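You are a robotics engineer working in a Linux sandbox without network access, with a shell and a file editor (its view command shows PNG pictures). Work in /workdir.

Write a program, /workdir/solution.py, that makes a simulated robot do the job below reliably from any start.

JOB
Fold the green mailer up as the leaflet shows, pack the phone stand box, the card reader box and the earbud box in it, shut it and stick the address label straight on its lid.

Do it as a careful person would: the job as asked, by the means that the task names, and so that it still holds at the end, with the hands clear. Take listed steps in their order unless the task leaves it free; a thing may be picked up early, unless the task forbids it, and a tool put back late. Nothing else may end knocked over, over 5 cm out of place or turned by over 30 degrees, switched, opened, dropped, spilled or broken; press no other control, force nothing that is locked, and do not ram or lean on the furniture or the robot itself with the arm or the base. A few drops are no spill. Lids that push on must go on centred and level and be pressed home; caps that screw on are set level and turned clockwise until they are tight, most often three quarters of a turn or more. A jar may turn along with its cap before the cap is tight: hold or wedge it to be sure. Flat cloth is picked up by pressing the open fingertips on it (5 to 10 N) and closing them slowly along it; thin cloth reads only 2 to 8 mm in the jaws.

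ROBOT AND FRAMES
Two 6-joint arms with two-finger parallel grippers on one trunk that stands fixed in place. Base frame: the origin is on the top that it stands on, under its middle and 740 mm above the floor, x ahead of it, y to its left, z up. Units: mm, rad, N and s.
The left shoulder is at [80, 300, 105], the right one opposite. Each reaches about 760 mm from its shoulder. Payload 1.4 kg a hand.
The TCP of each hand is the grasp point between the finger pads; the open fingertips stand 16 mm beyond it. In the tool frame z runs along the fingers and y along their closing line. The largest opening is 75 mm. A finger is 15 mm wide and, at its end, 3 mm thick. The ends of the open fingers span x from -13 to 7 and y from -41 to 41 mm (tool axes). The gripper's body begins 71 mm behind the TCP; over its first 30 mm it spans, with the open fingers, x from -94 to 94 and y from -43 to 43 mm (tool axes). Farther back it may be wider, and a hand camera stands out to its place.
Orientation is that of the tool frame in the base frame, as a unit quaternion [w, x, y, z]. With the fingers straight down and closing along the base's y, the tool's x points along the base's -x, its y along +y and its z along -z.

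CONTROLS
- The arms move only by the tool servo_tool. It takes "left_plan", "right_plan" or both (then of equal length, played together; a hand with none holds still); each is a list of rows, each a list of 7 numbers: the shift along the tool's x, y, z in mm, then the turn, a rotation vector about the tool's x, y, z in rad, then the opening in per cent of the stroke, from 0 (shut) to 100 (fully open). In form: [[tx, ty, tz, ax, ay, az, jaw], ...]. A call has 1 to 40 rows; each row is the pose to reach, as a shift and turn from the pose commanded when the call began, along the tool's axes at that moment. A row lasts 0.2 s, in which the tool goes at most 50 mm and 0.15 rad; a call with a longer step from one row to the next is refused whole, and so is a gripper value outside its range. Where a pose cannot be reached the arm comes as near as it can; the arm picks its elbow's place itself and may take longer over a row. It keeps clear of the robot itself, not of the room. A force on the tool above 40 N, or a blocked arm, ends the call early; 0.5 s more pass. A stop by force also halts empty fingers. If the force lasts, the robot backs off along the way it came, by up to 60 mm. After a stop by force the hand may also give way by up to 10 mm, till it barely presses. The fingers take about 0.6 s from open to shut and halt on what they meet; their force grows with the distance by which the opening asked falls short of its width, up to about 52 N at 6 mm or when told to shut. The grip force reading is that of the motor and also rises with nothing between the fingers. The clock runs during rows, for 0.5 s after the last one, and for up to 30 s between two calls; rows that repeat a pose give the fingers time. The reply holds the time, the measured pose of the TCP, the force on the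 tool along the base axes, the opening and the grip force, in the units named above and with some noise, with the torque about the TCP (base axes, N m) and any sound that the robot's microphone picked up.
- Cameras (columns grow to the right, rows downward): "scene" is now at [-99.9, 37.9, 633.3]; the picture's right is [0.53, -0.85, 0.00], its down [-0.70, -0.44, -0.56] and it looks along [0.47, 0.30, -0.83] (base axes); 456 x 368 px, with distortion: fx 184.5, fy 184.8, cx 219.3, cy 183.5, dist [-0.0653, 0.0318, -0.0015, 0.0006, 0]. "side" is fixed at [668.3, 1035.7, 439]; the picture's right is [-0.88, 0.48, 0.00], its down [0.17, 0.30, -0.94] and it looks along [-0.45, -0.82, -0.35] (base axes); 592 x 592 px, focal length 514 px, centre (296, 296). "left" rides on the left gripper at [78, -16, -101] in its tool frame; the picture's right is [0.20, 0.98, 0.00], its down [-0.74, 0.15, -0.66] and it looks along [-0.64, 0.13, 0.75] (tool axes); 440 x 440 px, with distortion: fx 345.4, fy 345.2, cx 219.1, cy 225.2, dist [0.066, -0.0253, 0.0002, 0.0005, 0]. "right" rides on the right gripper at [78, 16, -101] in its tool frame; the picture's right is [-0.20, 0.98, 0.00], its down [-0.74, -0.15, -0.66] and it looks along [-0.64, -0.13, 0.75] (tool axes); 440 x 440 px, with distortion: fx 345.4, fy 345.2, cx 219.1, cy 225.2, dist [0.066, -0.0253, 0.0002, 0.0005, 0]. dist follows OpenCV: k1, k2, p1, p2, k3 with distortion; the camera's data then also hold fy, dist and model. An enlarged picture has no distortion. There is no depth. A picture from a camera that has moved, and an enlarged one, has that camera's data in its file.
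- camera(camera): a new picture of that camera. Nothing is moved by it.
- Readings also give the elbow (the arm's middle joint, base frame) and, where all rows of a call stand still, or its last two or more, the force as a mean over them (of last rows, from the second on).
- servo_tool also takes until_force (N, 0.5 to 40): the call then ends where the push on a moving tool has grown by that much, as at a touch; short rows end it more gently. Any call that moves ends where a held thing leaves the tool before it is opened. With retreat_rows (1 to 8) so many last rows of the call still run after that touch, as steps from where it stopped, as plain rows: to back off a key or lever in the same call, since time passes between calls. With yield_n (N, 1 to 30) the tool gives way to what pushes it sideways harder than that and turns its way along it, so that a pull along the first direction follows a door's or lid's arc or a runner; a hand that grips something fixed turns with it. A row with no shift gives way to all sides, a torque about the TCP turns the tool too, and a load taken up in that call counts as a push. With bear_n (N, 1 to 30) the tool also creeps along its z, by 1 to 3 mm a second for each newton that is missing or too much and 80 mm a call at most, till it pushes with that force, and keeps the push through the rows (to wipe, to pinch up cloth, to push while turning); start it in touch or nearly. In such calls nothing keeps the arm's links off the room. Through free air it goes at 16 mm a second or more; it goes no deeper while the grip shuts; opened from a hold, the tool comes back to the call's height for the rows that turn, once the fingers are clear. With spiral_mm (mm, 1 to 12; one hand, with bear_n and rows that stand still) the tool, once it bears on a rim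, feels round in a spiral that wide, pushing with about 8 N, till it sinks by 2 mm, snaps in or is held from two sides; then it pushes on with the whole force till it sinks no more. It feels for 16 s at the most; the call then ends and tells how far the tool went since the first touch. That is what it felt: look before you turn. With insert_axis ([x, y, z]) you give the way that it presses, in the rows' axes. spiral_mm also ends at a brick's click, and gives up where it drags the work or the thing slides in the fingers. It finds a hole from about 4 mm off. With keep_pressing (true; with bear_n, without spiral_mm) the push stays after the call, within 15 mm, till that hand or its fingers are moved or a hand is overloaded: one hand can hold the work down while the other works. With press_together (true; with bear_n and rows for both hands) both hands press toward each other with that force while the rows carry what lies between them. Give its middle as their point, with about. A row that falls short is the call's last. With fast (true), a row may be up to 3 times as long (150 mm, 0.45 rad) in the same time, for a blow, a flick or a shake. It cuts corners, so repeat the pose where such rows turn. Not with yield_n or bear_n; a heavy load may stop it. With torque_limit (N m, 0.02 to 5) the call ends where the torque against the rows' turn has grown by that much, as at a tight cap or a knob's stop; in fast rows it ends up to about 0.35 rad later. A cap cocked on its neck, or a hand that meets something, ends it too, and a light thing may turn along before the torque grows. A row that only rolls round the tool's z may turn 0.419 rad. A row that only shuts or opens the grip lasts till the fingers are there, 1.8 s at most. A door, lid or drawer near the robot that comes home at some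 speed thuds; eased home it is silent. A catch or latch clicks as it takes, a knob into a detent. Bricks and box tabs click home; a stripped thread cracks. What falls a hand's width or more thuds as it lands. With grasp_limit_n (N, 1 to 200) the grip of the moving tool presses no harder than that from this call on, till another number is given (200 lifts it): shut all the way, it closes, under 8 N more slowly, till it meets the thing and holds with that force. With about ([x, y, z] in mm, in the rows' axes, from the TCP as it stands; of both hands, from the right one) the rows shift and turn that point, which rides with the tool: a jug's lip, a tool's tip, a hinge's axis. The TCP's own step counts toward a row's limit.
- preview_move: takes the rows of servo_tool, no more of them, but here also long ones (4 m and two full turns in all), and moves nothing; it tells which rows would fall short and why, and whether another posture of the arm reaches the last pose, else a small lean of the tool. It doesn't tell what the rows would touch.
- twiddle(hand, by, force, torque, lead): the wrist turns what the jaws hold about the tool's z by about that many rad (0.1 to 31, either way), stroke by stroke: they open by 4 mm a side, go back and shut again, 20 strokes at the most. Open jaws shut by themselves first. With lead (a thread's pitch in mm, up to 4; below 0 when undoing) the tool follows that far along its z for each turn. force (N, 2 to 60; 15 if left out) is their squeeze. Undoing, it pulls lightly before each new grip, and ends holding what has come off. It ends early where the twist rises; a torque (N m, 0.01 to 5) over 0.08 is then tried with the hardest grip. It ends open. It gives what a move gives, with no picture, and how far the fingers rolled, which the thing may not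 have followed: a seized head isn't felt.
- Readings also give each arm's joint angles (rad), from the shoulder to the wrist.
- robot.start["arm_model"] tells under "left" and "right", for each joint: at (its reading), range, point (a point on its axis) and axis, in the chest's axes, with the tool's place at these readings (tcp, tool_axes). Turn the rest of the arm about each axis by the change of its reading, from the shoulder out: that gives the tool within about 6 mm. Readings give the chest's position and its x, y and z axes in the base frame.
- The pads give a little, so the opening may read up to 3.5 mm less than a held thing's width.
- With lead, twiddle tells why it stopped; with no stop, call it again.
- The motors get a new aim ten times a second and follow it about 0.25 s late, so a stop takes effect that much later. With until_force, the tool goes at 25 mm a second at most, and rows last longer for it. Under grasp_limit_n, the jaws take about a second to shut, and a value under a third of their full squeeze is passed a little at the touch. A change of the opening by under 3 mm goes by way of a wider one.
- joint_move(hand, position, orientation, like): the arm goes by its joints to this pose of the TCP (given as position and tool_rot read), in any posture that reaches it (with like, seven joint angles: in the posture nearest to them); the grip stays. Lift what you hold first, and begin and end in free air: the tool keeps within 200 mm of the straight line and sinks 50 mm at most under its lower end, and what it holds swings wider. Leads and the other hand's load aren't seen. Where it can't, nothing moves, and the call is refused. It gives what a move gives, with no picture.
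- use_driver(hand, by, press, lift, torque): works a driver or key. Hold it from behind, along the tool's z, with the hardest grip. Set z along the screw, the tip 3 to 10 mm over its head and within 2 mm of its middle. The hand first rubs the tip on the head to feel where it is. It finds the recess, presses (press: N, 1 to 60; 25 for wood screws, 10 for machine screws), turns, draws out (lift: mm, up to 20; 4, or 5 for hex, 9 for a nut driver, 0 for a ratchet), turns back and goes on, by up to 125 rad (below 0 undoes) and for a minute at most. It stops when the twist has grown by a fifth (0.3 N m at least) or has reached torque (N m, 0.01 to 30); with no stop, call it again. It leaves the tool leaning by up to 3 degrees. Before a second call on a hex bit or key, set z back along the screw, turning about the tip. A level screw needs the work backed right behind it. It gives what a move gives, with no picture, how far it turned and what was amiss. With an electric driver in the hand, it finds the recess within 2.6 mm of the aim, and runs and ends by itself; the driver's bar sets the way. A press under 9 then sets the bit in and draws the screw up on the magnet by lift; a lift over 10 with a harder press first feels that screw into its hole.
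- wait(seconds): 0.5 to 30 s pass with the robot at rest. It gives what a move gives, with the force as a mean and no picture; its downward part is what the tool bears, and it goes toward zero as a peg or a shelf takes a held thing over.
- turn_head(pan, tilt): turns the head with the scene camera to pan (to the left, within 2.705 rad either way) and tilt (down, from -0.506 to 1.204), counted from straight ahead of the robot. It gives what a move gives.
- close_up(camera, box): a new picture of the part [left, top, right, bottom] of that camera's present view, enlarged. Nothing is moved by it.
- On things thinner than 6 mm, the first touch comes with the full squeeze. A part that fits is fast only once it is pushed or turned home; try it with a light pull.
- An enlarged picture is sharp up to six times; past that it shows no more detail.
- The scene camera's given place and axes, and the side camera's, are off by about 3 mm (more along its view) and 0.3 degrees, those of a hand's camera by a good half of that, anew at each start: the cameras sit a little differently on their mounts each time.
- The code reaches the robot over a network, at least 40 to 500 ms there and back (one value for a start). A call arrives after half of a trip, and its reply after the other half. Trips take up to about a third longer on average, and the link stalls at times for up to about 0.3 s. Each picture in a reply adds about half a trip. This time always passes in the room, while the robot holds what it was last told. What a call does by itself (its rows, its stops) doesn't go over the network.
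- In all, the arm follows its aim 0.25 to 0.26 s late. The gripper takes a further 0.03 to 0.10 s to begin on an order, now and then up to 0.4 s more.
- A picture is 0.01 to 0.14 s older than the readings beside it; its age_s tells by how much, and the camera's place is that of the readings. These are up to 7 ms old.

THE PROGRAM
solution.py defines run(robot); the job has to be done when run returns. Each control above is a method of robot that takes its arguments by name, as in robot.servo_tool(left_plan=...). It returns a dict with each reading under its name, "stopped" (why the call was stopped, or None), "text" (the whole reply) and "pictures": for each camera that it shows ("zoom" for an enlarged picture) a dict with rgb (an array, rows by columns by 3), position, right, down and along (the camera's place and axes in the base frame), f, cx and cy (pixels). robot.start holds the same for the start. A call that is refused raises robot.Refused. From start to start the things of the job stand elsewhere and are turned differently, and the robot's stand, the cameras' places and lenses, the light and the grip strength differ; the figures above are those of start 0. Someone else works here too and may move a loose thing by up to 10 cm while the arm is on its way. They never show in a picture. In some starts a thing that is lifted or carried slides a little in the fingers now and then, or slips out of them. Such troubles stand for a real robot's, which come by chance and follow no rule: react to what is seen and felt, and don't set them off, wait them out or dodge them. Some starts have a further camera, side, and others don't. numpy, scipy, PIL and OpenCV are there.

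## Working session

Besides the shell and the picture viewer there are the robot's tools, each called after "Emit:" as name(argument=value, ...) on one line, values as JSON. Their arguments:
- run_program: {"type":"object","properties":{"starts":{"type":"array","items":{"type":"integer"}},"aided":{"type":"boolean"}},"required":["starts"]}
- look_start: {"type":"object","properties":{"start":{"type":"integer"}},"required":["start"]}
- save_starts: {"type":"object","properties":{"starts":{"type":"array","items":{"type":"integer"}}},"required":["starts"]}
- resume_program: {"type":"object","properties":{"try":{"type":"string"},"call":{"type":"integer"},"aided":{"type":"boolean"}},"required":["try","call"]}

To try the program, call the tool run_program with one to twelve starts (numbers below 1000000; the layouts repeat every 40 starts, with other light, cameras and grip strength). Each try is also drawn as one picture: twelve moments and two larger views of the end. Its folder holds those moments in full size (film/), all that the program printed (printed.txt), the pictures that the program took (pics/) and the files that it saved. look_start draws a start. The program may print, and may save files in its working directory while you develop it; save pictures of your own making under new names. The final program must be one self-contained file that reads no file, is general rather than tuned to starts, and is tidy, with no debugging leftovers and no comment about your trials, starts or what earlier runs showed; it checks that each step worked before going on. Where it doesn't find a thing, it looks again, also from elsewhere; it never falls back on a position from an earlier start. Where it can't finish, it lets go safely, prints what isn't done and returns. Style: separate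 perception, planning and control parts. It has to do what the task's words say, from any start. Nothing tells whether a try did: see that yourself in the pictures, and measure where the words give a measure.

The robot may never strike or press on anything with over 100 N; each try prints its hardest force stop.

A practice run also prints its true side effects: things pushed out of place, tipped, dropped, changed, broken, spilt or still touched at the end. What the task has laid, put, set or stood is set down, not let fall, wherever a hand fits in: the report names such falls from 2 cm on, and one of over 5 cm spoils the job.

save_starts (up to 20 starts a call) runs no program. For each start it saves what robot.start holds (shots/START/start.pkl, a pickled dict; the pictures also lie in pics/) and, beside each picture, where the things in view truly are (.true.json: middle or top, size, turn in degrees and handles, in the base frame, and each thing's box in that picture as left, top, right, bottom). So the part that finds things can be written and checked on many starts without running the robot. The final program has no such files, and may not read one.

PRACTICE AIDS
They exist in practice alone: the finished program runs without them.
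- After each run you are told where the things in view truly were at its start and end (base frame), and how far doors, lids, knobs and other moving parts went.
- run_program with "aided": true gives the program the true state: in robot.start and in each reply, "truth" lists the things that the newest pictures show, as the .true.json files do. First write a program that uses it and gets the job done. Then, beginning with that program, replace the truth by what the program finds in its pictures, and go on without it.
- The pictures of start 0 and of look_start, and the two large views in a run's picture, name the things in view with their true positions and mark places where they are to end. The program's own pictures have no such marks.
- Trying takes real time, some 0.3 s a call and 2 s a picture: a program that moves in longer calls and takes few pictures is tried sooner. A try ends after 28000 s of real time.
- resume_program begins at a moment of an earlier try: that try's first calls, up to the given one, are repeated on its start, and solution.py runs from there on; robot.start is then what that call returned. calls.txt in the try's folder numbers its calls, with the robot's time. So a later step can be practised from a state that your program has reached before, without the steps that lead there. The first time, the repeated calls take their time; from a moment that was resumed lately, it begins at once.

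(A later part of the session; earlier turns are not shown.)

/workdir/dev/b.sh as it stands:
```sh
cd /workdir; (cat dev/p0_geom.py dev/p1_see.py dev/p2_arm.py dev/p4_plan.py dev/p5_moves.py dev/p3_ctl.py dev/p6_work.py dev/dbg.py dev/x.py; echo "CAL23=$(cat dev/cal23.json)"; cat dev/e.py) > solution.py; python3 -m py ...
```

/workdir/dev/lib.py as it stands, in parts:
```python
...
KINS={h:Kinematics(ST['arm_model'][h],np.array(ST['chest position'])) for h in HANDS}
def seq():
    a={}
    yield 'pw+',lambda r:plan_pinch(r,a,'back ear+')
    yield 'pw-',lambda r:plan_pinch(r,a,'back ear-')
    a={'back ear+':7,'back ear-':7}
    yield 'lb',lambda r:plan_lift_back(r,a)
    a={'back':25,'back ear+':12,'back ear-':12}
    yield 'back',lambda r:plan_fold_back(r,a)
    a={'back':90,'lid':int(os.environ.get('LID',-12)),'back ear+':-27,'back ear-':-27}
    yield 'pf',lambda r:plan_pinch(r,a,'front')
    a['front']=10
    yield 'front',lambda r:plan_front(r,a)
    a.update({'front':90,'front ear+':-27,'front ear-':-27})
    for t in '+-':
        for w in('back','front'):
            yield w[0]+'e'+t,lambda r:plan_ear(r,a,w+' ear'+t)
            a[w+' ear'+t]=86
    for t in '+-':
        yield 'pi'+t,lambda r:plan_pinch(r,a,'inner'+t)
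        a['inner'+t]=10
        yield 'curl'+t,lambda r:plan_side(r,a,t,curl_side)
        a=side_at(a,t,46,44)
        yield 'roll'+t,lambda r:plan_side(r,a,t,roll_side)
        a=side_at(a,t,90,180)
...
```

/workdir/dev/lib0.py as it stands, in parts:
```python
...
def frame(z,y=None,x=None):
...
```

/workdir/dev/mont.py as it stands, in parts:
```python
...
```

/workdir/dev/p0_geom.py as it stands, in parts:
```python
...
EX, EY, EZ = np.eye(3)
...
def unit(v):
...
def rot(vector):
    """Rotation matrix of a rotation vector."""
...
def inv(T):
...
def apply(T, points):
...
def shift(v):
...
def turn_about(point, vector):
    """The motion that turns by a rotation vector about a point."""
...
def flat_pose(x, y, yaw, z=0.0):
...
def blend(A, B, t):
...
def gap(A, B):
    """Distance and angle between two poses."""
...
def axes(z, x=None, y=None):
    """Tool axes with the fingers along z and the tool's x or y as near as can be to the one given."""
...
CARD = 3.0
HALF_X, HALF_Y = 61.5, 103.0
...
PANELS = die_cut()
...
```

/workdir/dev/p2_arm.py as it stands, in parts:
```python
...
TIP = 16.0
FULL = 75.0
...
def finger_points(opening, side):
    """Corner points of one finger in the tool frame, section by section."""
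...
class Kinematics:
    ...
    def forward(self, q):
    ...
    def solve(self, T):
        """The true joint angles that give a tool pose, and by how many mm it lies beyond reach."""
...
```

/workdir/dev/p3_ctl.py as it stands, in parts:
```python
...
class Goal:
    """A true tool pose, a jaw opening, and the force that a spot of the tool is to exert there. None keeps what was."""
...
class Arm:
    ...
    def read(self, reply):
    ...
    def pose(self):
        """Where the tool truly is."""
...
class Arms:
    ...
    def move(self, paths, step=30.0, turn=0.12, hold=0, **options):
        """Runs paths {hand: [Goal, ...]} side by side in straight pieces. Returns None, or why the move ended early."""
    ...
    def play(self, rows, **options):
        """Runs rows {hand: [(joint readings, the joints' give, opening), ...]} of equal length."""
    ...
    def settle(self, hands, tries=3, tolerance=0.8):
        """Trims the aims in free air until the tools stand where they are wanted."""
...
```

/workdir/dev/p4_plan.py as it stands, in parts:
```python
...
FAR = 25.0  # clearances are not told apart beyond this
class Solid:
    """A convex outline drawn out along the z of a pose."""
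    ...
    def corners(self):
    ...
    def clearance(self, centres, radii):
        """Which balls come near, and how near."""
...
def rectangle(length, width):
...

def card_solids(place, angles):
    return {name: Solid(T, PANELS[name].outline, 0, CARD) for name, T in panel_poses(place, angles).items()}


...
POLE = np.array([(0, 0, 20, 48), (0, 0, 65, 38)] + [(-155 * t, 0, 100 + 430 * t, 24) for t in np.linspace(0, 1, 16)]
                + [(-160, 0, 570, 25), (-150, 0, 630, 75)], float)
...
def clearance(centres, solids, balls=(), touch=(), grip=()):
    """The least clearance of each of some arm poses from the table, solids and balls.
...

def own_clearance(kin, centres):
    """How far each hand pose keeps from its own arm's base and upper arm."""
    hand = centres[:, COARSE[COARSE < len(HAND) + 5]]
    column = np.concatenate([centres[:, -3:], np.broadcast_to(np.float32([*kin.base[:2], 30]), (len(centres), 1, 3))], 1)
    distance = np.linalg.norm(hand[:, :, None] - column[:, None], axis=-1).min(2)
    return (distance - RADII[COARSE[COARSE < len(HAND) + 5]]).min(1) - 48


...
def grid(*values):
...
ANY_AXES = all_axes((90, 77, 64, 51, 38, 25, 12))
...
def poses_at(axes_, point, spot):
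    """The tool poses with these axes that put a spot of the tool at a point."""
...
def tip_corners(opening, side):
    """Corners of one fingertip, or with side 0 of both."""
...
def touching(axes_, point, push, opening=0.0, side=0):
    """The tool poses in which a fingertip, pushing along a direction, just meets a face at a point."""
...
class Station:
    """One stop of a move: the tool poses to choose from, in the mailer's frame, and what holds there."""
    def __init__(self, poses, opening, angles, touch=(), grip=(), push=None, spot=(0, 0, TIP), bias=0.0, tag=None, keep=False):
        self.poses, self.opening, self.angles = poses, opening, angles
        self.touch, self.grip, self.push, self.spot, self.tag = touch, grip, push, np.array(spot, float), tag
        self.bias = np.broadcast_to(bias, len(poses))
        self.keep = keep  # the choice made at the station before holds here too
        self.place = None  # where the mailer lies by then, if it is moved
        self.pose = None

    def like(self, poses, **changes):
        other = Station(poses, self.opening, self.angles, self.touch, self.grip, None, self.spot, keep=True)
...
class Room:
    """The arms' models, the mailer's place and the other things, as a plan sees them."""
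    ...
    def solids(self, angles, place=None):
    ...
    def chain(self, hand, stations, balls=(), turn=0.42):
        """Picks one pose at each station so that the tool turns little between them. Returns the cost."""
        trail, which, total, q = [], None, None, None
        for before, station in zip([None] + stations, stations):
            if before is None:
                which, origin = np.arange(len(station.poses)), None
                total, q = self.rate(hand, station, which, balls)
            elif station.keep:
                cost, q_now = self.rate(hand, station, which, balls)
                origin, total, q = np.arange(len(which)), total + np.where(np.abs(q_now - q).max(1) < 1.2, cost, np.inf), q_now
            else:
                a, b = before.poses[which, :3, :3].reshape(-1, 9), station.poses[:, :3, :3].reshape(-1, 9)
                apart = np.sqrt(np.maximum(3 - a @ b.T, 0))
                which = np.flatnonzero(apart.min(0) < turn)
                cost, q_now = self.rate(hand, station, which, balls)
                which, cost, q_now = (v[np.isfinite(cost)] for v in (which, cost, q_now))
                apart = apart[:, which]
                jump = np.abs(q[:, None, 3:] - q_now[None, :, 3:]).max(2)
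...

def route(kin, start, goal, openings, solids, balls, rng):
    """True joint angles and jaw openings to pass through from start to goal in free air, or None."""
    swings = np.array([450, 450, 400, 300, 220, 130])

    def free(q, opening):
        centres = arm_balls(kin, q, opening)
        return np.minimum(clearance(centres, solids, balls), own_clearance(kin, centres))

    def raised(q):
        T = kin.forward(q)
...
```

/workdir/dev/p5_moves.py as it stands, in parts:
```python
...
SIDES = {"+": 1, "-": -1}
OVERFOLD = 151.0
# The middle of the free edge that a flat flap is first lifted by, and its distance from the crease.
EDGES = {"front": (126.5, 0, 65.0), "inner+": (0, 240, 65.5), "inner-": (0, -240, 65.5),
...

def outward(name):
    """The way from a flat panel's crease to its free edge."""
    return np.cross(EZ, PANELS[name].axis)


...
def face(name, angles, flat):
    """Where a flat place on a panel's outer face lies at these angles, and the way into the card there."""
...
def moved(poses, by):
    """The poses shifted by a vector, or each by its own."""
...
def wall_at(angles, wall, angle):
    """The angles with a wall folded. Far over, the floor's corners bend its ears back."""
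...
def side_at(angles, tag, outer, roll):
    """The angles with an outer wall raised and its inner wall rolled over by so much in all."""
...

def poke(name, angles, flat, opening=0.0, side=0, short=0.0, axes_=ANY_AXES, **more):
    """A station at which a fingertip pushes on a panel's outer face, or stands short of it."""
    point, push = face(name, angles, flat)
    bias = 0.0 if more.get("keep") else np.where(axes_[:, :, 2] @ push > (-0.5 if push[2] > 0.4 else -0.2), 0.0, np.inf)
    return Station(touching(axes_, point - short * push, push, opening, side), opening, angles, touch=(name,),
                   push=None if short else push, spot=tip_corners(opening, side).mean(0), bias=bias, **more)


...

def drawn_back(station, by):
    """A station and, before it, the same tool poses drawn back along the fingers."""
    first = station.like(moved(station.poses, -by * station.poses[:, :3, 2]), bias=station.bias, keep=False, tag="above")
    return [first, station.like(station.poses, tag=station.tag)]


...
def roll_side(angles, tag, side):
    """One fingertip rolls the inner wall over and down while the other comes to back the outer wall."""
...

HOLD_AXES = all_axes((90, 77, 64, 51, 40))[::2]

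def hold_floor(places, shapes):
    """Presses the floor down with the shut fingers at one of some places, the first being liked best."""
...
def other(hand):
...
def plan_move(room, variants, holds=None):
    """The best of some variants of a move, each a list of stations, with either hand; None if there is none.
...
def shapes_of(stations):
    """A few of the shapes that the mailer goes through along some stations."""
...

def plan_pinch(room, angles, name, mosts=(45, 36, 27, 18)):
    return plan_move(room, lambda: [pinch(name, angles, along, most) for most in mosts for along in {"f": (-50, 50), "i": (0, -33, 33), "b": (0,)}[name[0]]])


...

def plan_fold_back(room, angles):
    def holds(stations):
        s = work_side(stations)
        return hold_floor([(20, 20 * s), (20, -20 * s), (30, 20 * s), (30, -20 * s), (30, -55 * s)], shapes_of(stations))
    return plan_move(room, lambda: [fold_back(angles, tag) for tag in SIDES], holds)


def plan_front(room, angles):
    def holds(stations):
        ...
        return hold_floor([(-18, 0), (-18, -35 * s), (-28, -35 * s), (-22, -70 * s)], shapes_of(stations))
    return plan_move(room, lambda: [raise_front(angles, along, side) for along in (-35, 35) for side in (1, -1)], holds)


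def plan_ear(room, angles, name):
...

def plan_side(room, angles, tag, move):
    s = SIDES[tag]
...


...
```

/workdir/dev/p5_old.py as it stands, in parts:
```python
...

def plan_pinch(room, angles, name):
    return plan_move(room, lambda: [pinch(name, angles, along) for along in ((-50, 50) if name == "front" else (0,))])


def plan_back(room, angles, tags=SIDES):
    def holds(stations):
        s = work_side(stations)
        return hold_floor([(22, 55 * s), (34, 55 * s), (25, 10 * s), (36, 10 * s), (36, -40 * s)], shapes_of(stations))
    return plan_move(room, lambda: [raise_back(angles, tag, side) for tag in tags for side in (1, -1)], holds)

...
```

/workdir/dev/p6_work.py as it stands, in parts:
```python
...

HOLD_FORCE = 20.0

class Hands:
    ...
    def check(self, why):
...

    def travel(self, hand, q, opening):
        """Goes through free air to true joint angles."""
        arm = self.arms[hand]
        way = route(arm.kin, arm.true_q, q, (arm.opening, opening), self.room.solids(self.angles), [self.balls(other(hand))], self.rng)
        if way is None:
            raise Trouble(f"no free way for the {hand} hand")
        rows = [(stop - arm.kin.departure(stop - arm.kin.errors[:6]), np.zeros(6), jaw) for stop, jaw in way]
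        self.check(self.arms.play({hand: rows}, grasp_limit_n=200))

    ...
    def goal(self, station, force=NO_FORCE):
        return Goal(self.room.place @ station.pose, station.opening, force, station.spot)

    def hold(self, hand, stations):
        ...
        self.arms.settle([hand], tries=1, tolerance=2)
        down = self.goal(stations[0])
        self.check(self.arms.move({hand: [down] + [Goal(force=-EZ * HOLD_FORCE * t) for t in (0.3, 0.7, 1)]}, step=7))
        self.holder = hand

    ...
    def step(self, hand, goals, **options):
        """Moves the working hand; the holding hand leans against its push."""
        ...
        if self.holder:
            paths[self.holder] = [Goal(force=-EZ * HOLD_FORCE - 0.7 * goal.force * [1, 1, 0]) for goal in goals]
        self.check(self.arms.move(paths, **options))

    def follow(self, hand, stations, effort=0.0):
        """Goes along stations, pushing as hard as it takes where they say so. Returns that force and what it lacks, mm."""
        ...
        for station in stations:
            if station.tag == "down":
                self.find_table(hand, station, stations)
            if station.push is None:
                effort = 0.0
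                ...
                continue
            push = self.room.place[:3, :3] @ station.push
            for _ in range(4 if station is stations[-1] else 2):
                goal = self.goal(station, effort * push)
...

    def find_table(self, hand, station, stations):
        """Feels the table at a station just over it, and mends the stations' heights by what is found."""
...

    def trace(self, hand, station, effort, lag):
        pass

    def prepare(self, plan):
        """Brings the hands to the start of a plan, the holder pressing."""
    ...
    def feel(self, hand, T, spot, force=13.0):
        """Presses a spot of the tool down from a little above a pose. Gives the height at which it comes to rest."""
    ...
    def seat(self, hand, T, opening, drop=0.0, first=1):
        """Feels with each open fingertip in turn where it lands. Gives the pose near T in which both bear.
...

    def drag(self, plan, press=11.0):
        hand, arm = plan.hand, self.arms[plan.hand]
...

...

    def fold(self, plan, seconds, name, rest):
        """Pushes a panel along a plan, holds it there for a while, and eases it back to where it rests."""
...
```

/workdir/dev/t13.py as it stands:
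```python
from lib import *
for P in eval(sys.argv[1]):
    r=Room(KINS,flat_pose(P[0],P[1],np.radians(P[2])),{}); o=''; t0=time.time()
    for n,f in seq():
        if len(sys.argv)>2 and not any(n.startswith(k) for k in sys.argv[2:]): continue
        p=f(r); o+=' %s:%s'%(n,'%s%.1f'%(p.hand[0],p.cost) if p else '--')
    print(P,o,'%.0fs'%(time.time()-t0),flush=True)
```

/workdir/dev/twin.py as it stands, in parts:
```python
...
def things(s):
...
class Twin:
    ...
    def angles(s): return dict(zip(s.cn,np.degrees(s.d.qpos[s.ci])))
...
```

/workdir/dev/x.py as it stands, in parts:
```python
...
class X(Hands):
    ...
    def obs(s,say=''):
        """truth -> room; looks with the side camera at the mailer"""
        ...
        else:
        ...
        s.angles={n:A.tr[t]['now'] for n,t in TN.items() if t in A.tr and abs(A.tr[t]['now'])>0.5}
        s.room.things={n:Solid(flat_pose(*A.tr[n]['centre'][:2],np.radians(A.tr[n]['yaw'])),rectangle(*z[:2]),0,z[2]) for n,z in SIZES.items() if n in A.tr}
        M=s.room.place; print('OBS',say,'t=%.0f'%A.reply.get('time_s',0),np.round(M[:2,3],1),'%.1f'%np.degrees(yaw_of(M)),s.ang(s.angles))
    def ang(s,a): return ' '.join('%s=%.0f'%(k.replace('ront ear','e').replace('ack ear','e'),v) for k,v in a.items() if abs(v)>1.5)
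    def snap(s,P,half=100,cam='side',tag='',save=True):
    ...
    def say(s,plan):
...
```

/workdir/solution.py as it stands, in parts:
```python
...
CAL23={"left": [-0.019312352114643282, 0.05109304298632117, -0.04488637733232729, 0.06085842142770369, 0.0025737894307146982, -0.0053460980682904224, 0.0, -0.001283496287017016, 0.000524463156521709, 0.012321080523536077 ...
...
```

```bash
cd /workdir
cp dev/p5_moves.py dev/p5_v2.py; cp dev/p6_work.py dev/p6_v2.py
python3 - <<'E'
s=open('dev/p5_moves.py').read()
a=s.index("# The middle of the free edge"); b=s.index("def outward")
s=s[:a]+'''BITE = 17.0  # how far from a free edge a panel is pushed
# Flaps that are first lifted by a pinch: their length, and the places along the crease where an edge can be had.
FLAPS = {"front": (65.0, (-75, -50, -25, 25, 50, 75)), "back": (63.0, (-118, 118)), "inner+": (65.5, (0,)), "inner-": (65.5, (0,))}


def rest_after(angle):
    """Where a crease comes to rest after it has been bent to an angle for a moment."""
    return 5 + max(angle - 17, 0) / 1.8


'''+s[b:]
a=s.index("def poke("); b=s.index("def drawn_back")
s=s[:a]+'''def poke(name, angles, flat, short=0.0, axes_=ANY_AXES, by_edge=False, **more):
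    """A station at which the shut fingertips push on a panel's outer face, or stand short of it.

    By a free edge, fingers that would not get under the panel push on that edge with their flank."""
    point, push = face(name, angles, flat)
    poses, fits = touching(axes_, point, push), axes_[:, :, 2] @ push > (-0.5 if push[2] > 0.4 else -0.2)
    if by_edge:
        edge, tip = face(name, angles, flat + BITE * outward(name)[:2])[0], tip_corners(0, 0)
        along, hinge = unit(edge - point), unit(np.cross(edge - point, push))
        flank = tip + (np.vstack([finger_points(0, side)[1] for side in (1, -1)]) - tip) * np.clip(edge[2] - 4, 6, BITE) / 21
        ahead = np.einsum("nij,ni->nj", axes_, np.cross(axes_[:, :, 2], hinge))
        low, high = (corners[(ahead @ corners.T).argmax(1)] for corners in (tip, flank))
        ridge = np.einsum("nij,nj->ni", axes_, low - high)
        slope = np.degrees(np.arctan2(-ridge @ push, -ridge @ along))
        on_edge = poses_at(axes_, edge, high)
        on_edge[:, :3, 3] += np.outer((point - on_edge[:, :3] @ [1, 0, TIP - 8, 1]) @ hinge, hinge)
        poses = np.where((slope > 0)[:, None, None], on_edge, poses)
        fits = (slope < 80) & (slope > -130) & (np.abs(axes_[:, :, 2] @ hinge) < 0.8)
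        more.setdefault("grip", (name,))
        push = unit(push - along * max(push[2] - 0.3, 0) * 1.6)
    away = unit(push * [1, 1, 0]) if push[2] > 0 and by_edge else push
    return Station(moved(poses, -short * away), 0.0, angles, touch=(name,), push=None if short else push,
                   spot=(1, 0, TIP), bias=np.where(fits, 0.0, np.inf), **more)


def pinch(name, angles, along, most):
    """Lifts a flat flap: one fingertip presses the card down by the crease, the other takes the edge round."""
    panel, u, length = PANELS[name], outward(name), FLAPS[name][0]
    opening, inner = length + 9.5, panel.pivot * [1, 1, 0] + along * panel.axis - 4.5 * u
    lean, flip = grid(np.radians(np.arange(-24, 25, 8)), (1, -1))
    upright = np.array([rot(u * a) @ axes(-EZ, y=u * f) for a, f in zip(lean, flip)])
    beside = "+" if inner[1] > 0 else "-"
    flaps = (name, panel.parent, "outer" + beside, "back ear" + beside, "wing" + beside)

    def at(roll, height, width, **more):
        turned = rot(panel.axis * np.radians(roll)) @ upright
        spots = np.c_[np.where(lean * flip > 0, -4, 6) * (lean != 0) + (lean == 0), -flip * width / 2, np.full(len(flip), TIP)]
        shape = {**angles, name: max(angles.get(name, 0), roll + 3)}
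        return Station(poses_at(turned, inner + height * EZ, spots), width, shape, touch=("table", *flaps), grip=(name,), **more)

    return [at(0, 60, opening, bias=12 * lean ** 2 + (55 - most) / 4, tag="above"), at(0, 14, opening, keep=True, tag="near"),
            at(-6, 8, opening, keep=True), at(0, CARD, opening, keep=True, tag="down")] + \\
        [at(roll, CARD, length + 4, keep=True, tag="lift") for roll in np.linspace(0, most, 6)[1:]]


def slide_by_wall(angles, start, goal):
    """Takes the front wall between the fingers, upright, and slides the mailer over the table by it."""
    along, lean, flip = grid(np.arange(-75, 76, 25), np.radians(np.arange(-48, 49, 12)), (1, -1))
    turned = np.array([rot(EX * a) @ axes(-EZ, y=EX * f) for a, f in zip(lean, flip)])
    poses = poses_at(turned, np.c_[np.full(len(lean), HALF_X), along, np.full(len(lean), 24)], (0, 0, TIP))
    upright = {**angles, "front": 90}
    held = Station(poses, CARD, upright, grip=("front", "front ear+", "front ear-"))
    astride = moved(poses, 16 * EX)
    stations = [held.like(moved(astride, 60 * EZ), opening=FULL, angles=angles, keep=False, bias=3 * lean ** 2 + np.abs(along) / 100, tag="above"),
                held.like(astride, opening=FULL, angles=angles, tag="astride"), held.like(poses, tag="grip")]
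    distance, turn = gap(start, goal)
    count = 1 + int(max(distance / 50, turn / 0.2))
    stations += [held.like(poses, place=blend(start, goal, (i + 1) / count), tag="slide") for i in range(count)]
    return stations + [stations[i].like(stations[i].poses, place=goal, tag="off") for i in (1, 0)]


def push_by_edge(name, along, shapes):
    """Pushes a lifted flap through some shapes."""
    flat = (PANELS[name].pivot + along * PANELS[name].axis + (FLAPS[name][0] - BITE) * outward(name))[:2]
    near = poke(name, shapes[0], flat, short=12, by_edge=True, grip=(), tag="near")
    return drawn_back(near, 40) + [poke(name, shape, flat, by_edge=True) for shape in shapes]


def raise_front(angles, along):
    first = angles["front"]
    return push_by_edge("front", along, [wall_at(angles, "front", a) for a in np.linspace(first, OVERFOLD, 2 + int((OVERFOLD - first) / 16))])


def curl_side(angles, tag):
    first = np.array([angles.get("outer" + tag, 0), angles.get("top" + tag, 0) + angles.get("inner" + tag, 0)])
    shapes = [side_at(angles, tag, *each) for each in np.linspace(first, (82, max(90, first[1] + 45)), 9)]
    return push_by_edge("inner" + tag, 0, [angles] + shapes[1:])


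'''+s[b:]
a=s.index("def plan_pinch"); b=s.index("def plan_fold_back")
s=s[:a]+'''def plan_pinch(room, angles, name):
    for most in (55, 46, 38, 30):
        plan = plan_move(room, lambda: [pinch(name, angles, along, most) for along in FLAPS[name][1]])
        if plan:
            return plan
    return None


'''+s[b:]
s=s.replace("[raise_front(angles, along, side) for along in (-35, 35) for side in (1, -1)]","[raise_front(angles, along) for along in (-40, 40)]")
a=s.index("def plan_side");
s=s[:a]+'''def plan_side(room, angles, tag, variants):
    s = SIDES[tag]
    return plan_move(room, variants, lambda stations: hold_floor([(0, 10 * s), (0, -20 * s), (15, -20 * s), (0, -45 * s), (15, -45 * s), (10, -70 * s)], shapes_of(stations)))


def plan_curl(room, angles, tag):
    return plan_side(room, angles, tag, lambda: [curl_side(angles, tag)])


def plan_roll(room, angles, tag):
    return plan_side(room, angles, tag, lambda: [roll_side(angles, tag, side) for side in (1, -1)])


def plan_slide(room, angles, goal):
    for share in (1, 0.7, 0.45, 0.25):
        plan = plan_move(room, lambda: [slide_by_wall(angles, room.place, blend(room.place, goal, share))])
        if plan:
            return plan
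    return None
'''
open('dev/p5_moves.py','w').write(s)

s=open('dev/p6_work.py').read()
a=s.index("    def find_table"); b=s.index("    def trace(self")
s=s[:a]+s[b:]
s=s.replace('''            if station.tag == "down":
                self.find_table(hand, station, stations)
''','')
a=s.index("    def drag("); b=s.index("    def fold(")
s=s[:a]+'''    def slide(self, plan):
        """Moves the mailer by its front wall."""
        hand, arm = plan.hand, self.arms[plan.hand]
        self.prepare(plan)
        _, astride, grip, *way, off, above = plan.stations
        self.follow(hand, [astride])
        self.step(hand, [self.goal(grip), Goal(opening=0)], step=2, hold=2, grasp_limit_n=30)
        held = arm.opening < 8
        if held:
            self.step(hand, [Goal(s.place @ s.pose) for s in way], step=16, turn=0.06)
            self.arms.settle([hand], tolerance=2)
            self.room.place = way[-1].place
        self.step(hand, [Goal(opening=CARD), self.goal(off)], step=2, grasp_limit_n=200)
        self.step(hand, [self.goal(above)])
        return held

    def pinch(self, plan, name, wanted, press=27.0, squeeze=7.0):
        """Pinches a flap up, again and again till it should rest at the angle wanted. Returns whether the edge stayed on the finger."""
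        hand, arm = plan.hand, self.arms[plan.hand]
        self.prepare(plan)
        _, near, _, down, *lift = plan.stations
        self.follow(hand, [near])
        first, length = -1 if lift[-1].pose[2, 1] > 0 else 1, FLAPS[name][0]
        axis, most = self.room.place[:3, :3] @ PANELS[name].axis, np.degrees(gap(down.pose, lift[-1].pose)[1])
        seated, (inner, outer) = self.seat(hand, self.room.place @ down.pose, down.opening, CARD, first)
        pivot, rest, held = apply(seated, inner), self.angles.get(name, 0) + self.angles.get("top" + name[-1], 0), True

        def rolled(angle, width, opening=None):
            spot = inner + first * (width - down.opening) / 2 * EY
            T = turn_about(pivot, axis * np.radians(angle)) @ seated
            return Goal(shift(pivot - apply(T, spot)) @ T, opening, -press * EZ, spot)

        self.step(hand, [Goal(seated, force=-press * EZ * t, spot=0.7 * inner + 0.3 * outer) for t in (0.6, 1)])
        for _ in range(3):
            start = max(rest - 12, 0.4) if name == "back" else 0.4
            width = length * np.cos(np.radians(rest - start)) + 4.5
            if rest > 8:
                self.step(hand, [rolled(start, arm.opening)])
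            self.step(hand, [rolled(start, width, width - 4.5 - min(rest / 3, 8))], hold=6, grasp_limit_n=squeeze)
            self.trace(hand, down, 0, 0)
            width = arm.opening
            self.step(hand, [rolled(start + 1.5, width)] * 2 + [rolled(a, width) for a in np.linspace(start, most, 7)[1:]], turn=0.1, hold=8)
            self.trace(hand, lift[-1], 0, 0)
            held, top = arm.grip > 2.5, most - start + rest + 4
            rest = rest_after(top)
            self.step(hand, [rolled(a, arm.opening) for a in np.linspace(most, most - top + rest, 4)[1:]], turn=0.1)
            width = min(arm.opening + 8, FULL)
            self.step(hand, [rolled(most - top + rest, width, width)], grasp_limit_n=200)
            self.trace(hand, lift[1], 0, 0)
            if not held or rest >= wanted:
                break
        aim = arm.aim
        self.step(hand, [Goal(force=-press / 2 * EZ, spot=inner), Goal(shift(-10 * aim[:3, 2]) @ aim), Goal(shift(-60 * aim[:3, 2]) @ aim)], step=15)
        return held

'''+s[b:]
s=s.replace("HOLD_FORCE = 20.0","HOLD_FORCE = 24.0")
s=s.replace('''        down = self.goal(stations[0])
        self.check(self.arms.move({hand: [down] + [Goal(force=-EZ * HOLD_FORCE * t) for t in (0.3, 0.7, 1)]}, step=7))
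''','''        down = self.room.place @ stations[0].pose
        height = self.feel(hand, down, (1, 0, TIP)) - apply(down, (1, 0, TIP))[2]
        self.step(hand, [Goal(shift(height * EZ) @ down, force=-EZ * HOLD_FORCE)])
''')
s=s.replace("-EZ * HOLD_FORCE - 0.7 * goal.force * [1, 1, 0]","-EZ * HOLD_FORCE - 0.5 * goal.force * [1, 1, 0]")
s=s.replace("return Goal(self.room.place @ station.pose, station.opening, force, station.spot)","return Goal(self.room.place @ station.pose, station.opening, force, station.spot)")
s=s.replace('''            push = self.room.place[:3, :3] @ station.push
''','''            push, effort = self.room.place[:3, :3] @ station.push, max(effort, 3.0 * (name_is_edge(station)))
''').replace("3.0 * (name_is_edge(station))","3.0 * bool(station.grip and station.push[2] > 0.2)")
open('dev/p6_work.py','w').write(s)

s=open('dev/lib.py').read()
a=s.index("def seq"); b=s.index("def why")
s=s[:a]+'''def seq():
    a={}
    yield 'pf',lambda r:plan_pinch(r,a,'front')
    a={'front':53}
    yield 'pb',lambda r:plan_pinch(r,a,'back')
    a={'front':53,'back':22,'back ear+':8,'back ear-':8}
    yield 'back',lambda r:plan_fold_back(r,a)
    a={'front':53,'back':90,'lid':int(os.environ.get('LID',-25)),'back ear+':-27,'back ear-':-27}
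    yield 'front',lambda r:plan_front(r,a)
    a.update({'front':90,'front ear+':-27,'front ear-':-27})
    for t in '+-':
        for w in('back','front'):
            yield w[0]+'e'+t,lambda r:plan_ear(r,a,w+' ear'+t)
            a[w+' ear'+t]=86
    for t in '+-':
        yield 'pi'+t,lambda r:plan_pinch(r,a,'inner'+t)
        a['inner'+t]=22
        yield 'curl'+t,lambda r:plan_curl(r,a,t)
        a=side_at(a,t,46,44)
        yield 'roll'+t,lambda r:plan_roll(r,a,t)
        a=side_at(a,t,90,180)
'''+s[b:]
open('dev/lib.py','w').write(s)
E
export MALLOC_TRIM_THRESHOLD_=1000000000 MALLOC_MMAP_THRESHOLD_=1000000000; cd dev; python3 t13.py "[(300,100,8),(259,95,-4),(310,40,0)]"
```

```text
(300, 100, 8)  pf:l0.4 pb:l0.8 back:r2.1 front:l0.5 be+:l1.3 fe+:l1.3 be-:r1.1 fe-:r1.6 pi+:l1.3 curl+:l0.4 roll+:l1.3 pi-:-- curl-:r0.4 roll-:r1.3 19s
(259, 95, -4)  pf:l0.4 pb:r0.6 back:-- front:r0.6 be+:-- fe+:l1.3 be-:r1.3 fe-:r1.3 pi+:l1.3 curl+:l0.4 roll+:l1.4 pi-:-- curl-:r0.4 roll-:r1.2 15s
(310, 40, 0)  pf:l0.4 pb:r0.9 back:-- front:l0.5 be+:l1.1 fe+:l1.4 be-:r1.1 fe-:r1.5 pi+:l1.3 curl+:l0.4 roll+:l1.3 pi-:r1.4 curl-:r0.4 roll-:r1.2 13s
```

```bash
cd /workdir; python3 - <<'E'
s=open('dev/p4_plan.py').read()
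s=s.replace("np.where(np.abs(q_now - q).max(1) < 1.2, cost, np.inf)","np.where(np.abs(q_now - q).max(1) < station.swing, cost, np.inf)")
s=s.replace("""        self.pose = None

    def like""","""        self.swing = 1.2  # how far a joint may turn on the way here
        self.pose = None

    def like""")
s=s.replace('''def route(kin, start, goal, openings, solids, balls, rng):
    """True joint angles and jaw openings to pass through from start to goal in free air, or None."""''','''def route(kin, start, goal, openings, solids, balls, rng, load=None):
    """True joint angles and jaw openings to pass through from start to goal in free air, or None.

    The load is points of what the hand carries, in the tool frame."""''')
s=s.replace('''        return np.minimum(clearance(centres, solids, balls), own_clearance(kin, centres))

    def raised''','''        least = np.minimum(clearance(centres, solids, balls), own_clearance(kin, centres))
        return least if load is None else np.minimum(least, load_clearance(kin.forward(q), load, solids, balls))

    def raised''')
s=s.replace('''def own_clearance(''','''def load_clearance(T, load, solids, balls=()):
    """The least clearance of some points of the tool frame, in each of some tool poses."""
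    points = (load @ np.swapaxes(T[:, :3, :3], 1, 2) + T[:, None, :3, 3]).reshape(-1, 3).astype(np.float32)
    balls = np.vstack([POLE, *balls])
    least = np.minimum(points[:, 2], (np.linalg.norm(points[:, None] - balls[:, :3], axis=2) - balls[:, 3]).min(1))
    for solid in solids.values():
        near, free = solid.clearance(points, np.zeros(len(points)))
        least[near] = np.minimum(least[near], free)
    return np.minimum(least.reshape(len(T), -1).min(1), FAR)


def own_clearance(''')
open('dev/p4_plan.py','w').write(s)

s=open('dev/p5_moves.py').read()
s=s.replace('''HOLD_AXES =''','''def transfer(angles, size, source, targets, height=90.0):
    """Takes a box across its width from one pose to one of some others, all in the mailer's frame."""
    turn, lean, target = grid(np.arange(4) if size[0] < 60 else (0, 2), np.radians(np.arange(-45, 46, 15)), np.arange(len(targets)))
    grips = poses_at(np.array([rot(EZ * t * np.pi / 2) @ rot(EY * a) @ axes(-EZ, y=EY) for t, a in zip(turn, lean)]),
                     np.outer(4 + 6 * np.abs(lean), EZ), (1, 0, TIP))
    taken, put = source @ grips, np.array(targets)[target] @ grips
    wide, snug = min(size[1] + 22, FULL), size[1] + 9
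    return [Station(moved(taken, 45 * EZ), wide, angles, bias=5 * lean ** 2 + target * 0.02, tag="above")] + [
        Station(poses, opening, angles, touch=("table",), keep=True, tag=tag) for poses, opening, tag in (
            (taken, wide, "take"), (moved(taken, height * EZ), size[1], "lifted"), (moved(put, height * EZ), size[1], "over"),
            (moved(put, 30 * EZ), size[1], "near"), (put, snug, "put"), (moved(put, 35 * EZ), snug, "off"))]


HOLD_AXES =''')
s+='''

def plan_transfer(room, angles, name, targets):
    """Plans to put a box down at one of some poses in the base frame."""
    box, back = room.things[name], inv(room.place)

    def variants():
        stations = transfer(angles, box.size, back @ box.pose, [back @ T for T in targets])
        stations[3].swing = np.inf
        return [stations]
    return plan_move(Room(room.kins, room.place, {n: s for n, s in room.things.items() if n != name}), variants)
'''
open('dev/p5_moves.py','w').write(s)
s=open('dev/p4_plan.py').read()
s=s.replace('''def card_solids''','''class Box(Solid):
    """A box of a length, width and height that stands on the plane of its pose."""

    def __init__(self, T, size):
        super().__init__(T, rectangle(*size[:2]), 0, size[2])
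        self.size = size


def card_solids''')
open('dev/p4_plan.py','w').write(s)

s=open('dev/p6_work.py').read()
s=s.replace("def travel(self, hand, q, opening):","def travel(self, hand, q, opening, load=None):")
s=s.replace("[self.balls(other(hand))], self.rng)","[self.balls(other(hand))], self.rng, load)")
s=s.replace('''np.zeros(6), jaw) for stop, jaw in way]
        self.check(self.arms.play({hand: rows}, grasp_limit_n=200))''','''np.zeros(6), jaw if load is None else 0) for stop, jaw in way]
        self.check(self.arms.play({hand: rows}, **({"grasp_limit_n": 200} if load is None else {})))''')
s=s.replace('''    def slide(self''','''    def transfer(self, plan, name):
        """Carries a box. Returns whether it was still in the hand when it was set down."""
        hand, arm = plan.hand, self.arms[plan.hand]
        _, take, lifted, over, near, put, off = plan.stations
        self.prepare(plan)
        self.arms.settle([hand], tolerance=2)
        self.step(hand, [self.goal(take)], step=14)
        self.step(hand, [Goal(opening=0)], hold=2, grasp_limit_n=25)
        box = self.room.things.pop(name)
        if abs(arm.opening - box.size[1]) > 5:
            self.room.things[name] = box
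            self.step(hand, [Goal(opening=take.opening), self.goal(plan.stations[0])], grasp_limit_n=200)
            return False
        load = apply(inv(self.room.place @ take.pose), box.corners)
        self.step(hand, [Goal(self.room.place @ lifted.pose)])
        self.travel(hand, arm.kin.solve(self.room.place @ over.pose)[0], arm.opening, load)
        self.step(hand, [Goal(self.room.place @ near.pose)], step=20)
        self.arms.settle([hand])
        self.step(hand, [Goal(self.room.place @ put.pose)], step=10)
        held = abs(arm.opening - box.size[1]) < 5
        self.step(hand, [self.goal(put)], hold=1, grasp_limit_n=200)
        self.step(hand, [self.goal(off)], step=15)
        self.room.things[name] = Box(self.room.place @ put.pose @ inv(self.room.place @ take.pose) @ box.pose, box.size)
        return held

    def slide(self''')
open('dev/p6_work.py','w').write(s)
s=open('dev/x.py').read()
s=s.replace("Solid(flat_pose(*A.tr[n]['centre'][:2],np.radians(A.tr[n]['yaw'])),rectangle(*z[:2]),0,z[2])","Box(flat_pose(*A.tr[n]['centre'][:2],np.radians(A.tr[n]['yaw'])),z)")
s=s.replace("    def ang(s,a)","""    def look(s,P):
        if 'TW' not in globals(): s.snap(P,90,save=False)
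    def ang(s,a)""")
open('dev/x.py','w').write(s)
E
cat > dev/e.py <<'E'
def run(robot):
    c=X(robot,CAL23,23); c.obs()
    for n,(x,y) in (('earbud box',(330,-420)),('phone stand box',(230,-500))):
        if n in c.room.things:
            print(c.transfer(c.say(plan_transfer(c.room,c.angles,n,[flat_pose(x,y,a) for a in np.arange(6)*np.pi/6])),n)); c.look((x,y,10))
    c.obs()
    c.look(apply(c.room.place,(100,0,0))); print(c.pinch(c.say(plan_pinch(c.room,c.angles,'front')),'front',45)); c.obs('pf')
    print(c.slide(c.say(plan_slide(c.room,c.angles,flat_pose(300,100,np.radians(8)))))); c.obs('slide')
    print(c.pinch(c.say(plan_pinch(c.room,c.angles,'back')),'back',22)); c.obs('pb')
    c.fold(c.say(plan_fold_back(c.room,c.angles)),20,'back',90); c.obs('back')
    c.fold(c.say(plan_front(c.room,c.angles)),20,'front',90); c.obs('front')
E
sh dev/b.sh; export MALLOC_TRIM_THRESHOLD_=1000000000 MALLOC_MMAP_THRESHOLD_=1000000000; time python3 dev/tw.py 23 2>&1 | tail -62
```

```text
OBS  t=0 [259.  95.] -4.0 
PLAN right 0.0 b0 d90 -> b0 d90 
True
PLAN right 0.0 b0 d90 -> b0 d90 
True
OBS  t=33 [259.  95.] -4.0 
PLAN left 0.4 b0 d90 -> b0 d35 
  near [94 49 14] e [0 0 0] f0.0 w75 M[0 0] y0 t0  
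  feel 3.0
  feel 0.1
  down [92 49  2] e [-2  0 -1] f0.0 w69 M[0 0] y-0 t0  
  lift [77 48 31] e [ 0 -1  0] f0.0 w64 M[0 0] y-0 t0 front=15 
  lift [92 48 18] e [ 3 -1  2] f0.0 w72 M[0 0] y-0 t0 front=15 
False
OBS pf t=53 [258.4  94.8] -4.2 front=15
PLAN left 0.1 b-90 d78 -> b-90 d78 
  astride [77  0 24] e [0 0 0] f0.0 w75 M[0 0] y0 t0  
True
OBS slide t=64 [258.4  94.8] -4.2 front=15
PLAN right 0.6 b90 d74 -> b161 d33 
  near [ -94 -112   16] e [0 0 0] f0.0 w73 M[0 0] y0 t0  
  feel 2.9
  feel 0.1
  down [ -91 -113    4] e [ 2 -1 -1] f0.0 w66 M[0 0] y-0 t0  
  lift [ -75 -113   31] e [-1 -1  0] f0.0 w62 M[0 0] y0 t0 back=2 lid=-3 be-=5 
  lift [ -90 -113   19] e [-3 -1  2] f0.0 w70 M[0 0] y0 t0 back=2 lid=-3 be-=4 
False
OBS pb t=90 [258.5  94.6] -3.9 front=16 back=2 lid=-3 be-=4
sim 90s real 11s calls 51 peak 30N hits {}
Traceback (most recent call last):
  File "/workdir/dev/tw.py", line 7, in <module>
    try: g['run'](r)
         ~~~~~~~~^^^
  File "solution.py", line 1591, in run
    c.fold(c.say(plan_fold_back(c.room,c.angles)),20,'back',90); c.obs('back')
           ~~~~~^^^^^^^^^^^^^^^^^^^^^^^^^^^^^^^^^
  File "solution.py", line 1578, in say
    if plan is None: raise Trouble('no plan')
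                     ^^^^^^^^^^^^^^^^^^^^^^^^
solution.Trouble: no plan
real	0m11.342s
user	0m11.388s
sys	0m0.420s
```

Emit:
run_program(starts=[23], aided=true)

```text
start 23: the program crashed; ended at 89 s after 51 calls; force stops 0; side effects: none; picture: runs/035_start23/film.png
truly, at the start (base frame, mm): green mailer middle [259.0, 95.0, 2.0], turned 86.0 degrees; phone stand box middle [284.0, -264.0, 9.0], turned 64.0 degrees; green mailer inside top [255.0, 95.0, 3.0], turned 86.0 degrees; card reader box middle [3.0, -109.0, 9.0], turned 95.0 degrees; earbud box middle [328.0, -152.0, 10.0], turned -24.0 degrees; address label middle [266.0, 519.0, 75.0], turned 106.0 degrees; green mailer right front ear middle [360.0, 216.0, 2.0], turned to -0.0 degrees (shut 90.0, open 0.0); green mailer right inner wall middle [272.0, 301.0, 2.0], turned to 0.0 degrees (shut 90.0, open 0.0); green mailer right wall top middle [270.0, 266.0, 2.0], turned to 0.0 degrees (shut 90.0, open 0.0); green mailer right outer wall middle [268.0, 230.0, 2.0], turned to 0.0 degrees (shut 90.0, open 0.0); green mailer front wall middle [352.0, 89.0, 2.0], turned to 0.0 degrees (shut 90.0, open 0.0); green mailer right back ear middle [175.0, 228.0, 2.0], turned to 0.0 degrees (shut 90.0, open 0.0); green mailer left inner wall middle [246.0, -112.0, 2.0], turned to 0.0 degrees (shut 90.0, open 0.0); label feeder middle [230.0, 509.0, 38.0], turned 106.0 degrees; green mailer left front ear middle [343.0, -38.0, 2.0], turned to -0.0 degrees (shut 90.0, open 0.0); green mailer left wall top middle [248.0, -77.0, 2.0], turned to 0.0 degrees (shut 90.0, open 0.0)
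truly, at the end (base frame, mm): green mailer middle [261.0, 96.0, 2.0], turned 87.0 degrees; phone stand box middle [350.0, -299.0, 9.0], turned 52.0 degrees; green mailer inside top [257.0, 96.0, 3.0], turned 87.0 degrees; card reader box middle [3.0, -109.0, 9.0], turned 95.0 degrees; earbud box middle [300.0, -141.0, 13.0], turned 21.0 degrees; address label middle [266.0, 519.0, 75.0], turned 106.0 degrees; green mailer left back ear middle [161.0, -26.0, 2.0], turned to 0.1 degrees (shut 90.0, open 0.0); green mailer left outer wall middle [253.0, -40.0, 2.0], turned to -0.0 degrees (shut 90.0, open 0.0); green mailer left wall top middle [251.0, -76.0, 2.0], turned to 0.2 degrees (shut 90.0, open 0.0); green mailer left inner wall middle [249.0, -111.0, 2.0], turned to -0.2 degrees (shut 90.0, open 0.0); green mailer left lid wing middle [68.0, -9.0, 2.0], turned to -0.3 degrees (shut 90.0, open 0.0); green mailer back wall middle [167.0, 101.0, 2.0], turned to 0.0 degrees (shut 90.0, open 0.0); green mailer left front ear middle [346.0, -37.0, 2.0], turned to 0.0 degrees (shut 90.0, open 0.0); green mailer lid middle [75.0, 107.0, 2.0], turned to 0.5 degrees (shut 90.0, open 0.0); green mailer front wall middle [355.0, 90.0, 2.0], turned to 0.4 degrees (shut 90.0, open 0.0); green mailer tuck flap middle [-13.0, 112.0, 3.0], turned to 0.0 degrees (shut 90.0, open 0.0)
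truly, parts that move: green mailer right front ear turns from 90 (shut) to 0 (open) degrees: -0 at the start, -0 to 0.1 on the way, 0.1 at the end; green mailer right inner wall turns from 90 (shut) to 0 (open) degrees: 0 at the start, 0 to 0 on the way, -0 at the end; green mailer right wall top turns from 90 (shut) to 0 (open) degrees: 0 at the start, 0 to 0 on the way, -0 at the end; green mailer right outer wall turns from 90 (shut) to 0 (open) degrees: 0 at the start, 0 to 0.4 on the way, 0.3 at the end; green mailer front wall turns from 90 (shut) to 0 (open) degrees: 0 at the start, 0 to 0.4 on the way, 0.4 at the end; green mailer right back ear turns from 90 (shut) to 0 (open) degrees: 0 at the start, 0 to 0 on the way, 0 at the end; green mailer left inner wall turns from 90 (shut) to 0 (open) degrees: 0 at the start, -0.2 to 0 on the way, -0.2 at the end; green mailer left front ear turns from 90 (shut) to 0 (open) degrees: -0 at the start, -0 to -0 on the way, 0 at the end
OBS  t=0 [258.8  95.2] -4.0 
PLAN right 0.1 b-20 d75 -> b4 d75 
False
PLAN right 0.1 b0 d90 -> b0 d90 
False
OBS  t=0 [258.9  95. ] -3.9 
PLAN left 0.4 b0 d90 -> b0 d35 
  near [97 22 14] e [ 3 -2  0] f0.0 w75 M[0 0] y-0 t0  
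  feel 1.7
  feel -2.4
  down [94 23 -1] e [ 0 -1 -4] f0.0 w66 M[0 0] y-0 t0  
  lift [74 21 26] e [-3 -3 -5] f0.0 w64 M[0 0] y-0 t0  
  lift [93 21 16] e [ 4 -3  0] f0.0 w72 M[4 0] y1 t0  
False
OBS pf t=0 [262.2  95.8] -3.3 
PLAN left 0.1 b0 d90 -> b0 d90 
  astride [74  1 26] e [-4  1  2] f0.0 w73 M[0 0] y0 t0  
True
OBS slide t=0 [262.2  95.8] -3.3 
PLAN right 0.8 b90 d66 -> b151 d32 
  near [ -94 -111   16] e [0 2 0] f0.0 w74 M[0 0] y0 t0  
  feel 1.6
  feel 1.1
  down [ -90 -119    3] e [ 3 -6 -3] f0.0 w63 M[-1  0] y0 t0  
  lift [ -75 -116   32] e [-1 -4  0] f0.0 w62 M[-1  0] y0 t0  
  lift [ -90 -116   19] e [-3 -4  1] f0.0 w70 M[-1  0] y0 t0  
False
OBS pb t=0 [261.3  95.7] -3.4 
Traceback (most recent call last):
  File "solution.py", line 1591, in run
    c.fold(c.say(plan_fold_back(c.room,c.angles)),20,'back',90); c.obs('back')
                 ~~~~~~~~~~~~~~^^^^^^^^^^^^^^^^^
  File "solution.py", line 1041, in plan_fold_back
    return plan_move(room, lambda: [fold_back(angles, tag) for tag in SIDES], holds)
  File "solution.py", line 1002, in plan_move
    for stations in variants():
                    ~~~~~~~~^^
  File "solution.py", line 1041, in <lambda>
    return plan_move(room, lambda: [fold_back(angles, tag) for tag in SIDES], holds)
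                                    ~~~~~~~~~^^^^^^^^^^^^^
  File "solution.py", line 915, in fold_back
    ear, contact, first = "back ear" + tag, (-112, 84 * SIDES[tag]), angles["back"]
                                                                     ~~~~~~^^^^^^^^
KeyError: 'back'
```

```bash
cd /workdir; python3 - <<'E'
import json
for t in json.load(open('shots/23/pics/000_scene.true.json'))['things']:
    if 'mailer' not in t['name']: print(t)
E
ls shots/23/pics; python3 -c "
import cv2
im=cv2.imread('/workdir/shots/23/pics/000_right.png'); im2=cv2.imread('/workdir/shots/23/pics/000_scene.png'); im2=cv2.resize(im2,None,fx=440/368,fy=440/368)
import numpy as np; cv2.imwrite('/workdir/m.png',np.hstack([im,im2]))"
```

```text
{'name': 'phone stand box', 'centre': [284.0, -264.0, 9.0], 'size': [100.0, 45.0, 17.0], 'yaw': 64.0, 'tilt': 0, 'foot_top_z': [0.0, 17.0], 'box': [340, 149, 383, 185]}
{'name': 'card reader box', 'centre': [3.0, -109.0, 9.0], 'size': [70.0, 40.0, 17.0], 'yaw': 95.0, 'tilt': 0, 'foot_top_z': [0.0, 17.0], 'box': [268, 240, 300, 265]}
{'name': 'earbud box', 'centre': [328.0, -152.0, 10.0], 'size': [55.0, 55.0, 20.0], 'yaw': -24.0, 'tilt': 0, 'foot_top_z': [0.0, 20.0], 'box': [308, 128, 338, 156]}
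{'name': 'address label', 'centre': [266.0, 519.0, 75.0], 'size': [100.0, 92.0, 0.0], 'yaw': 106.0, 'tilt': 0, 'foot_top_z': [74.0, 76.0], 'box': [64, 72, 100, 100]}
{'name': 'label feeder', 'centre': [230.0, 509.0, 38.0], 'size': [120.0, 118.0, 75.0], 'yaw': 106.0, 'tilt': 0, 'foot_top_z': [0.0, 75.0], 'box': [57, 82, 105, 131]}
000_left.json
000_left.png
000_left.true.json
000_right.json
000_right.png
000_right.true.json
000_scene.json
000_scene.png
000_scene.true.json
000_side.json
000_side.png
000_side.true.json
```

View /workdir/m.png

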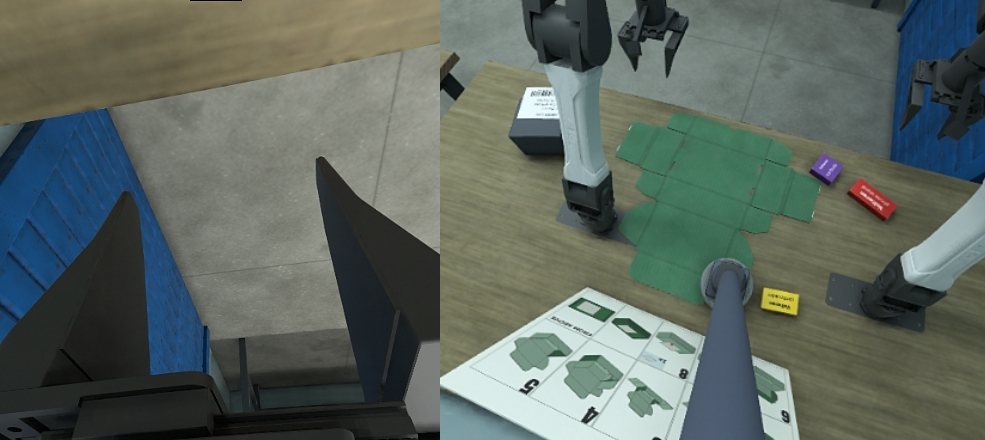

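```bash
cd /workdir; head -22 runs/035_start23/calls.txt | cut -c1-150; python3 dev/mont.py 3 400 runs/035_start23/film/0[0-5]*.png; ls runs/035_start23/film
```

```text
1 0.1 s close_up
2 2.5 s servo_tool
3 3.9 s servo_tool
4 7.9 s servo_tool
5 9.7 s servo_tool
6 9.8 s close_up
7 13.8 s servo_tool
8 15.2 s servo_tool
9 19.6 s servo_tool
10 21.2 s servo_tool
11 21.3 s close_up
12 21.5 s close_up
13 21.8 s close_up
14 26.3 s servo_tool
15 27.4 s servo_tool
16 28.4 s servo_tool
17 29.4 s servo_tool
18 30.4 s servo_tool
19 32.0 s servo_tool
20 33.6 s servo_tool
21 34.6 s servo_tool
22 37.2 s servo_tool
00_0s.png
01_8s.png
02_20s.png
03_26s.png
04_32s.png
05_44s.png
06_50s.png
07_61s.png
08_68s.png
09_74s.png
10_86s.png
11_89s.png
```

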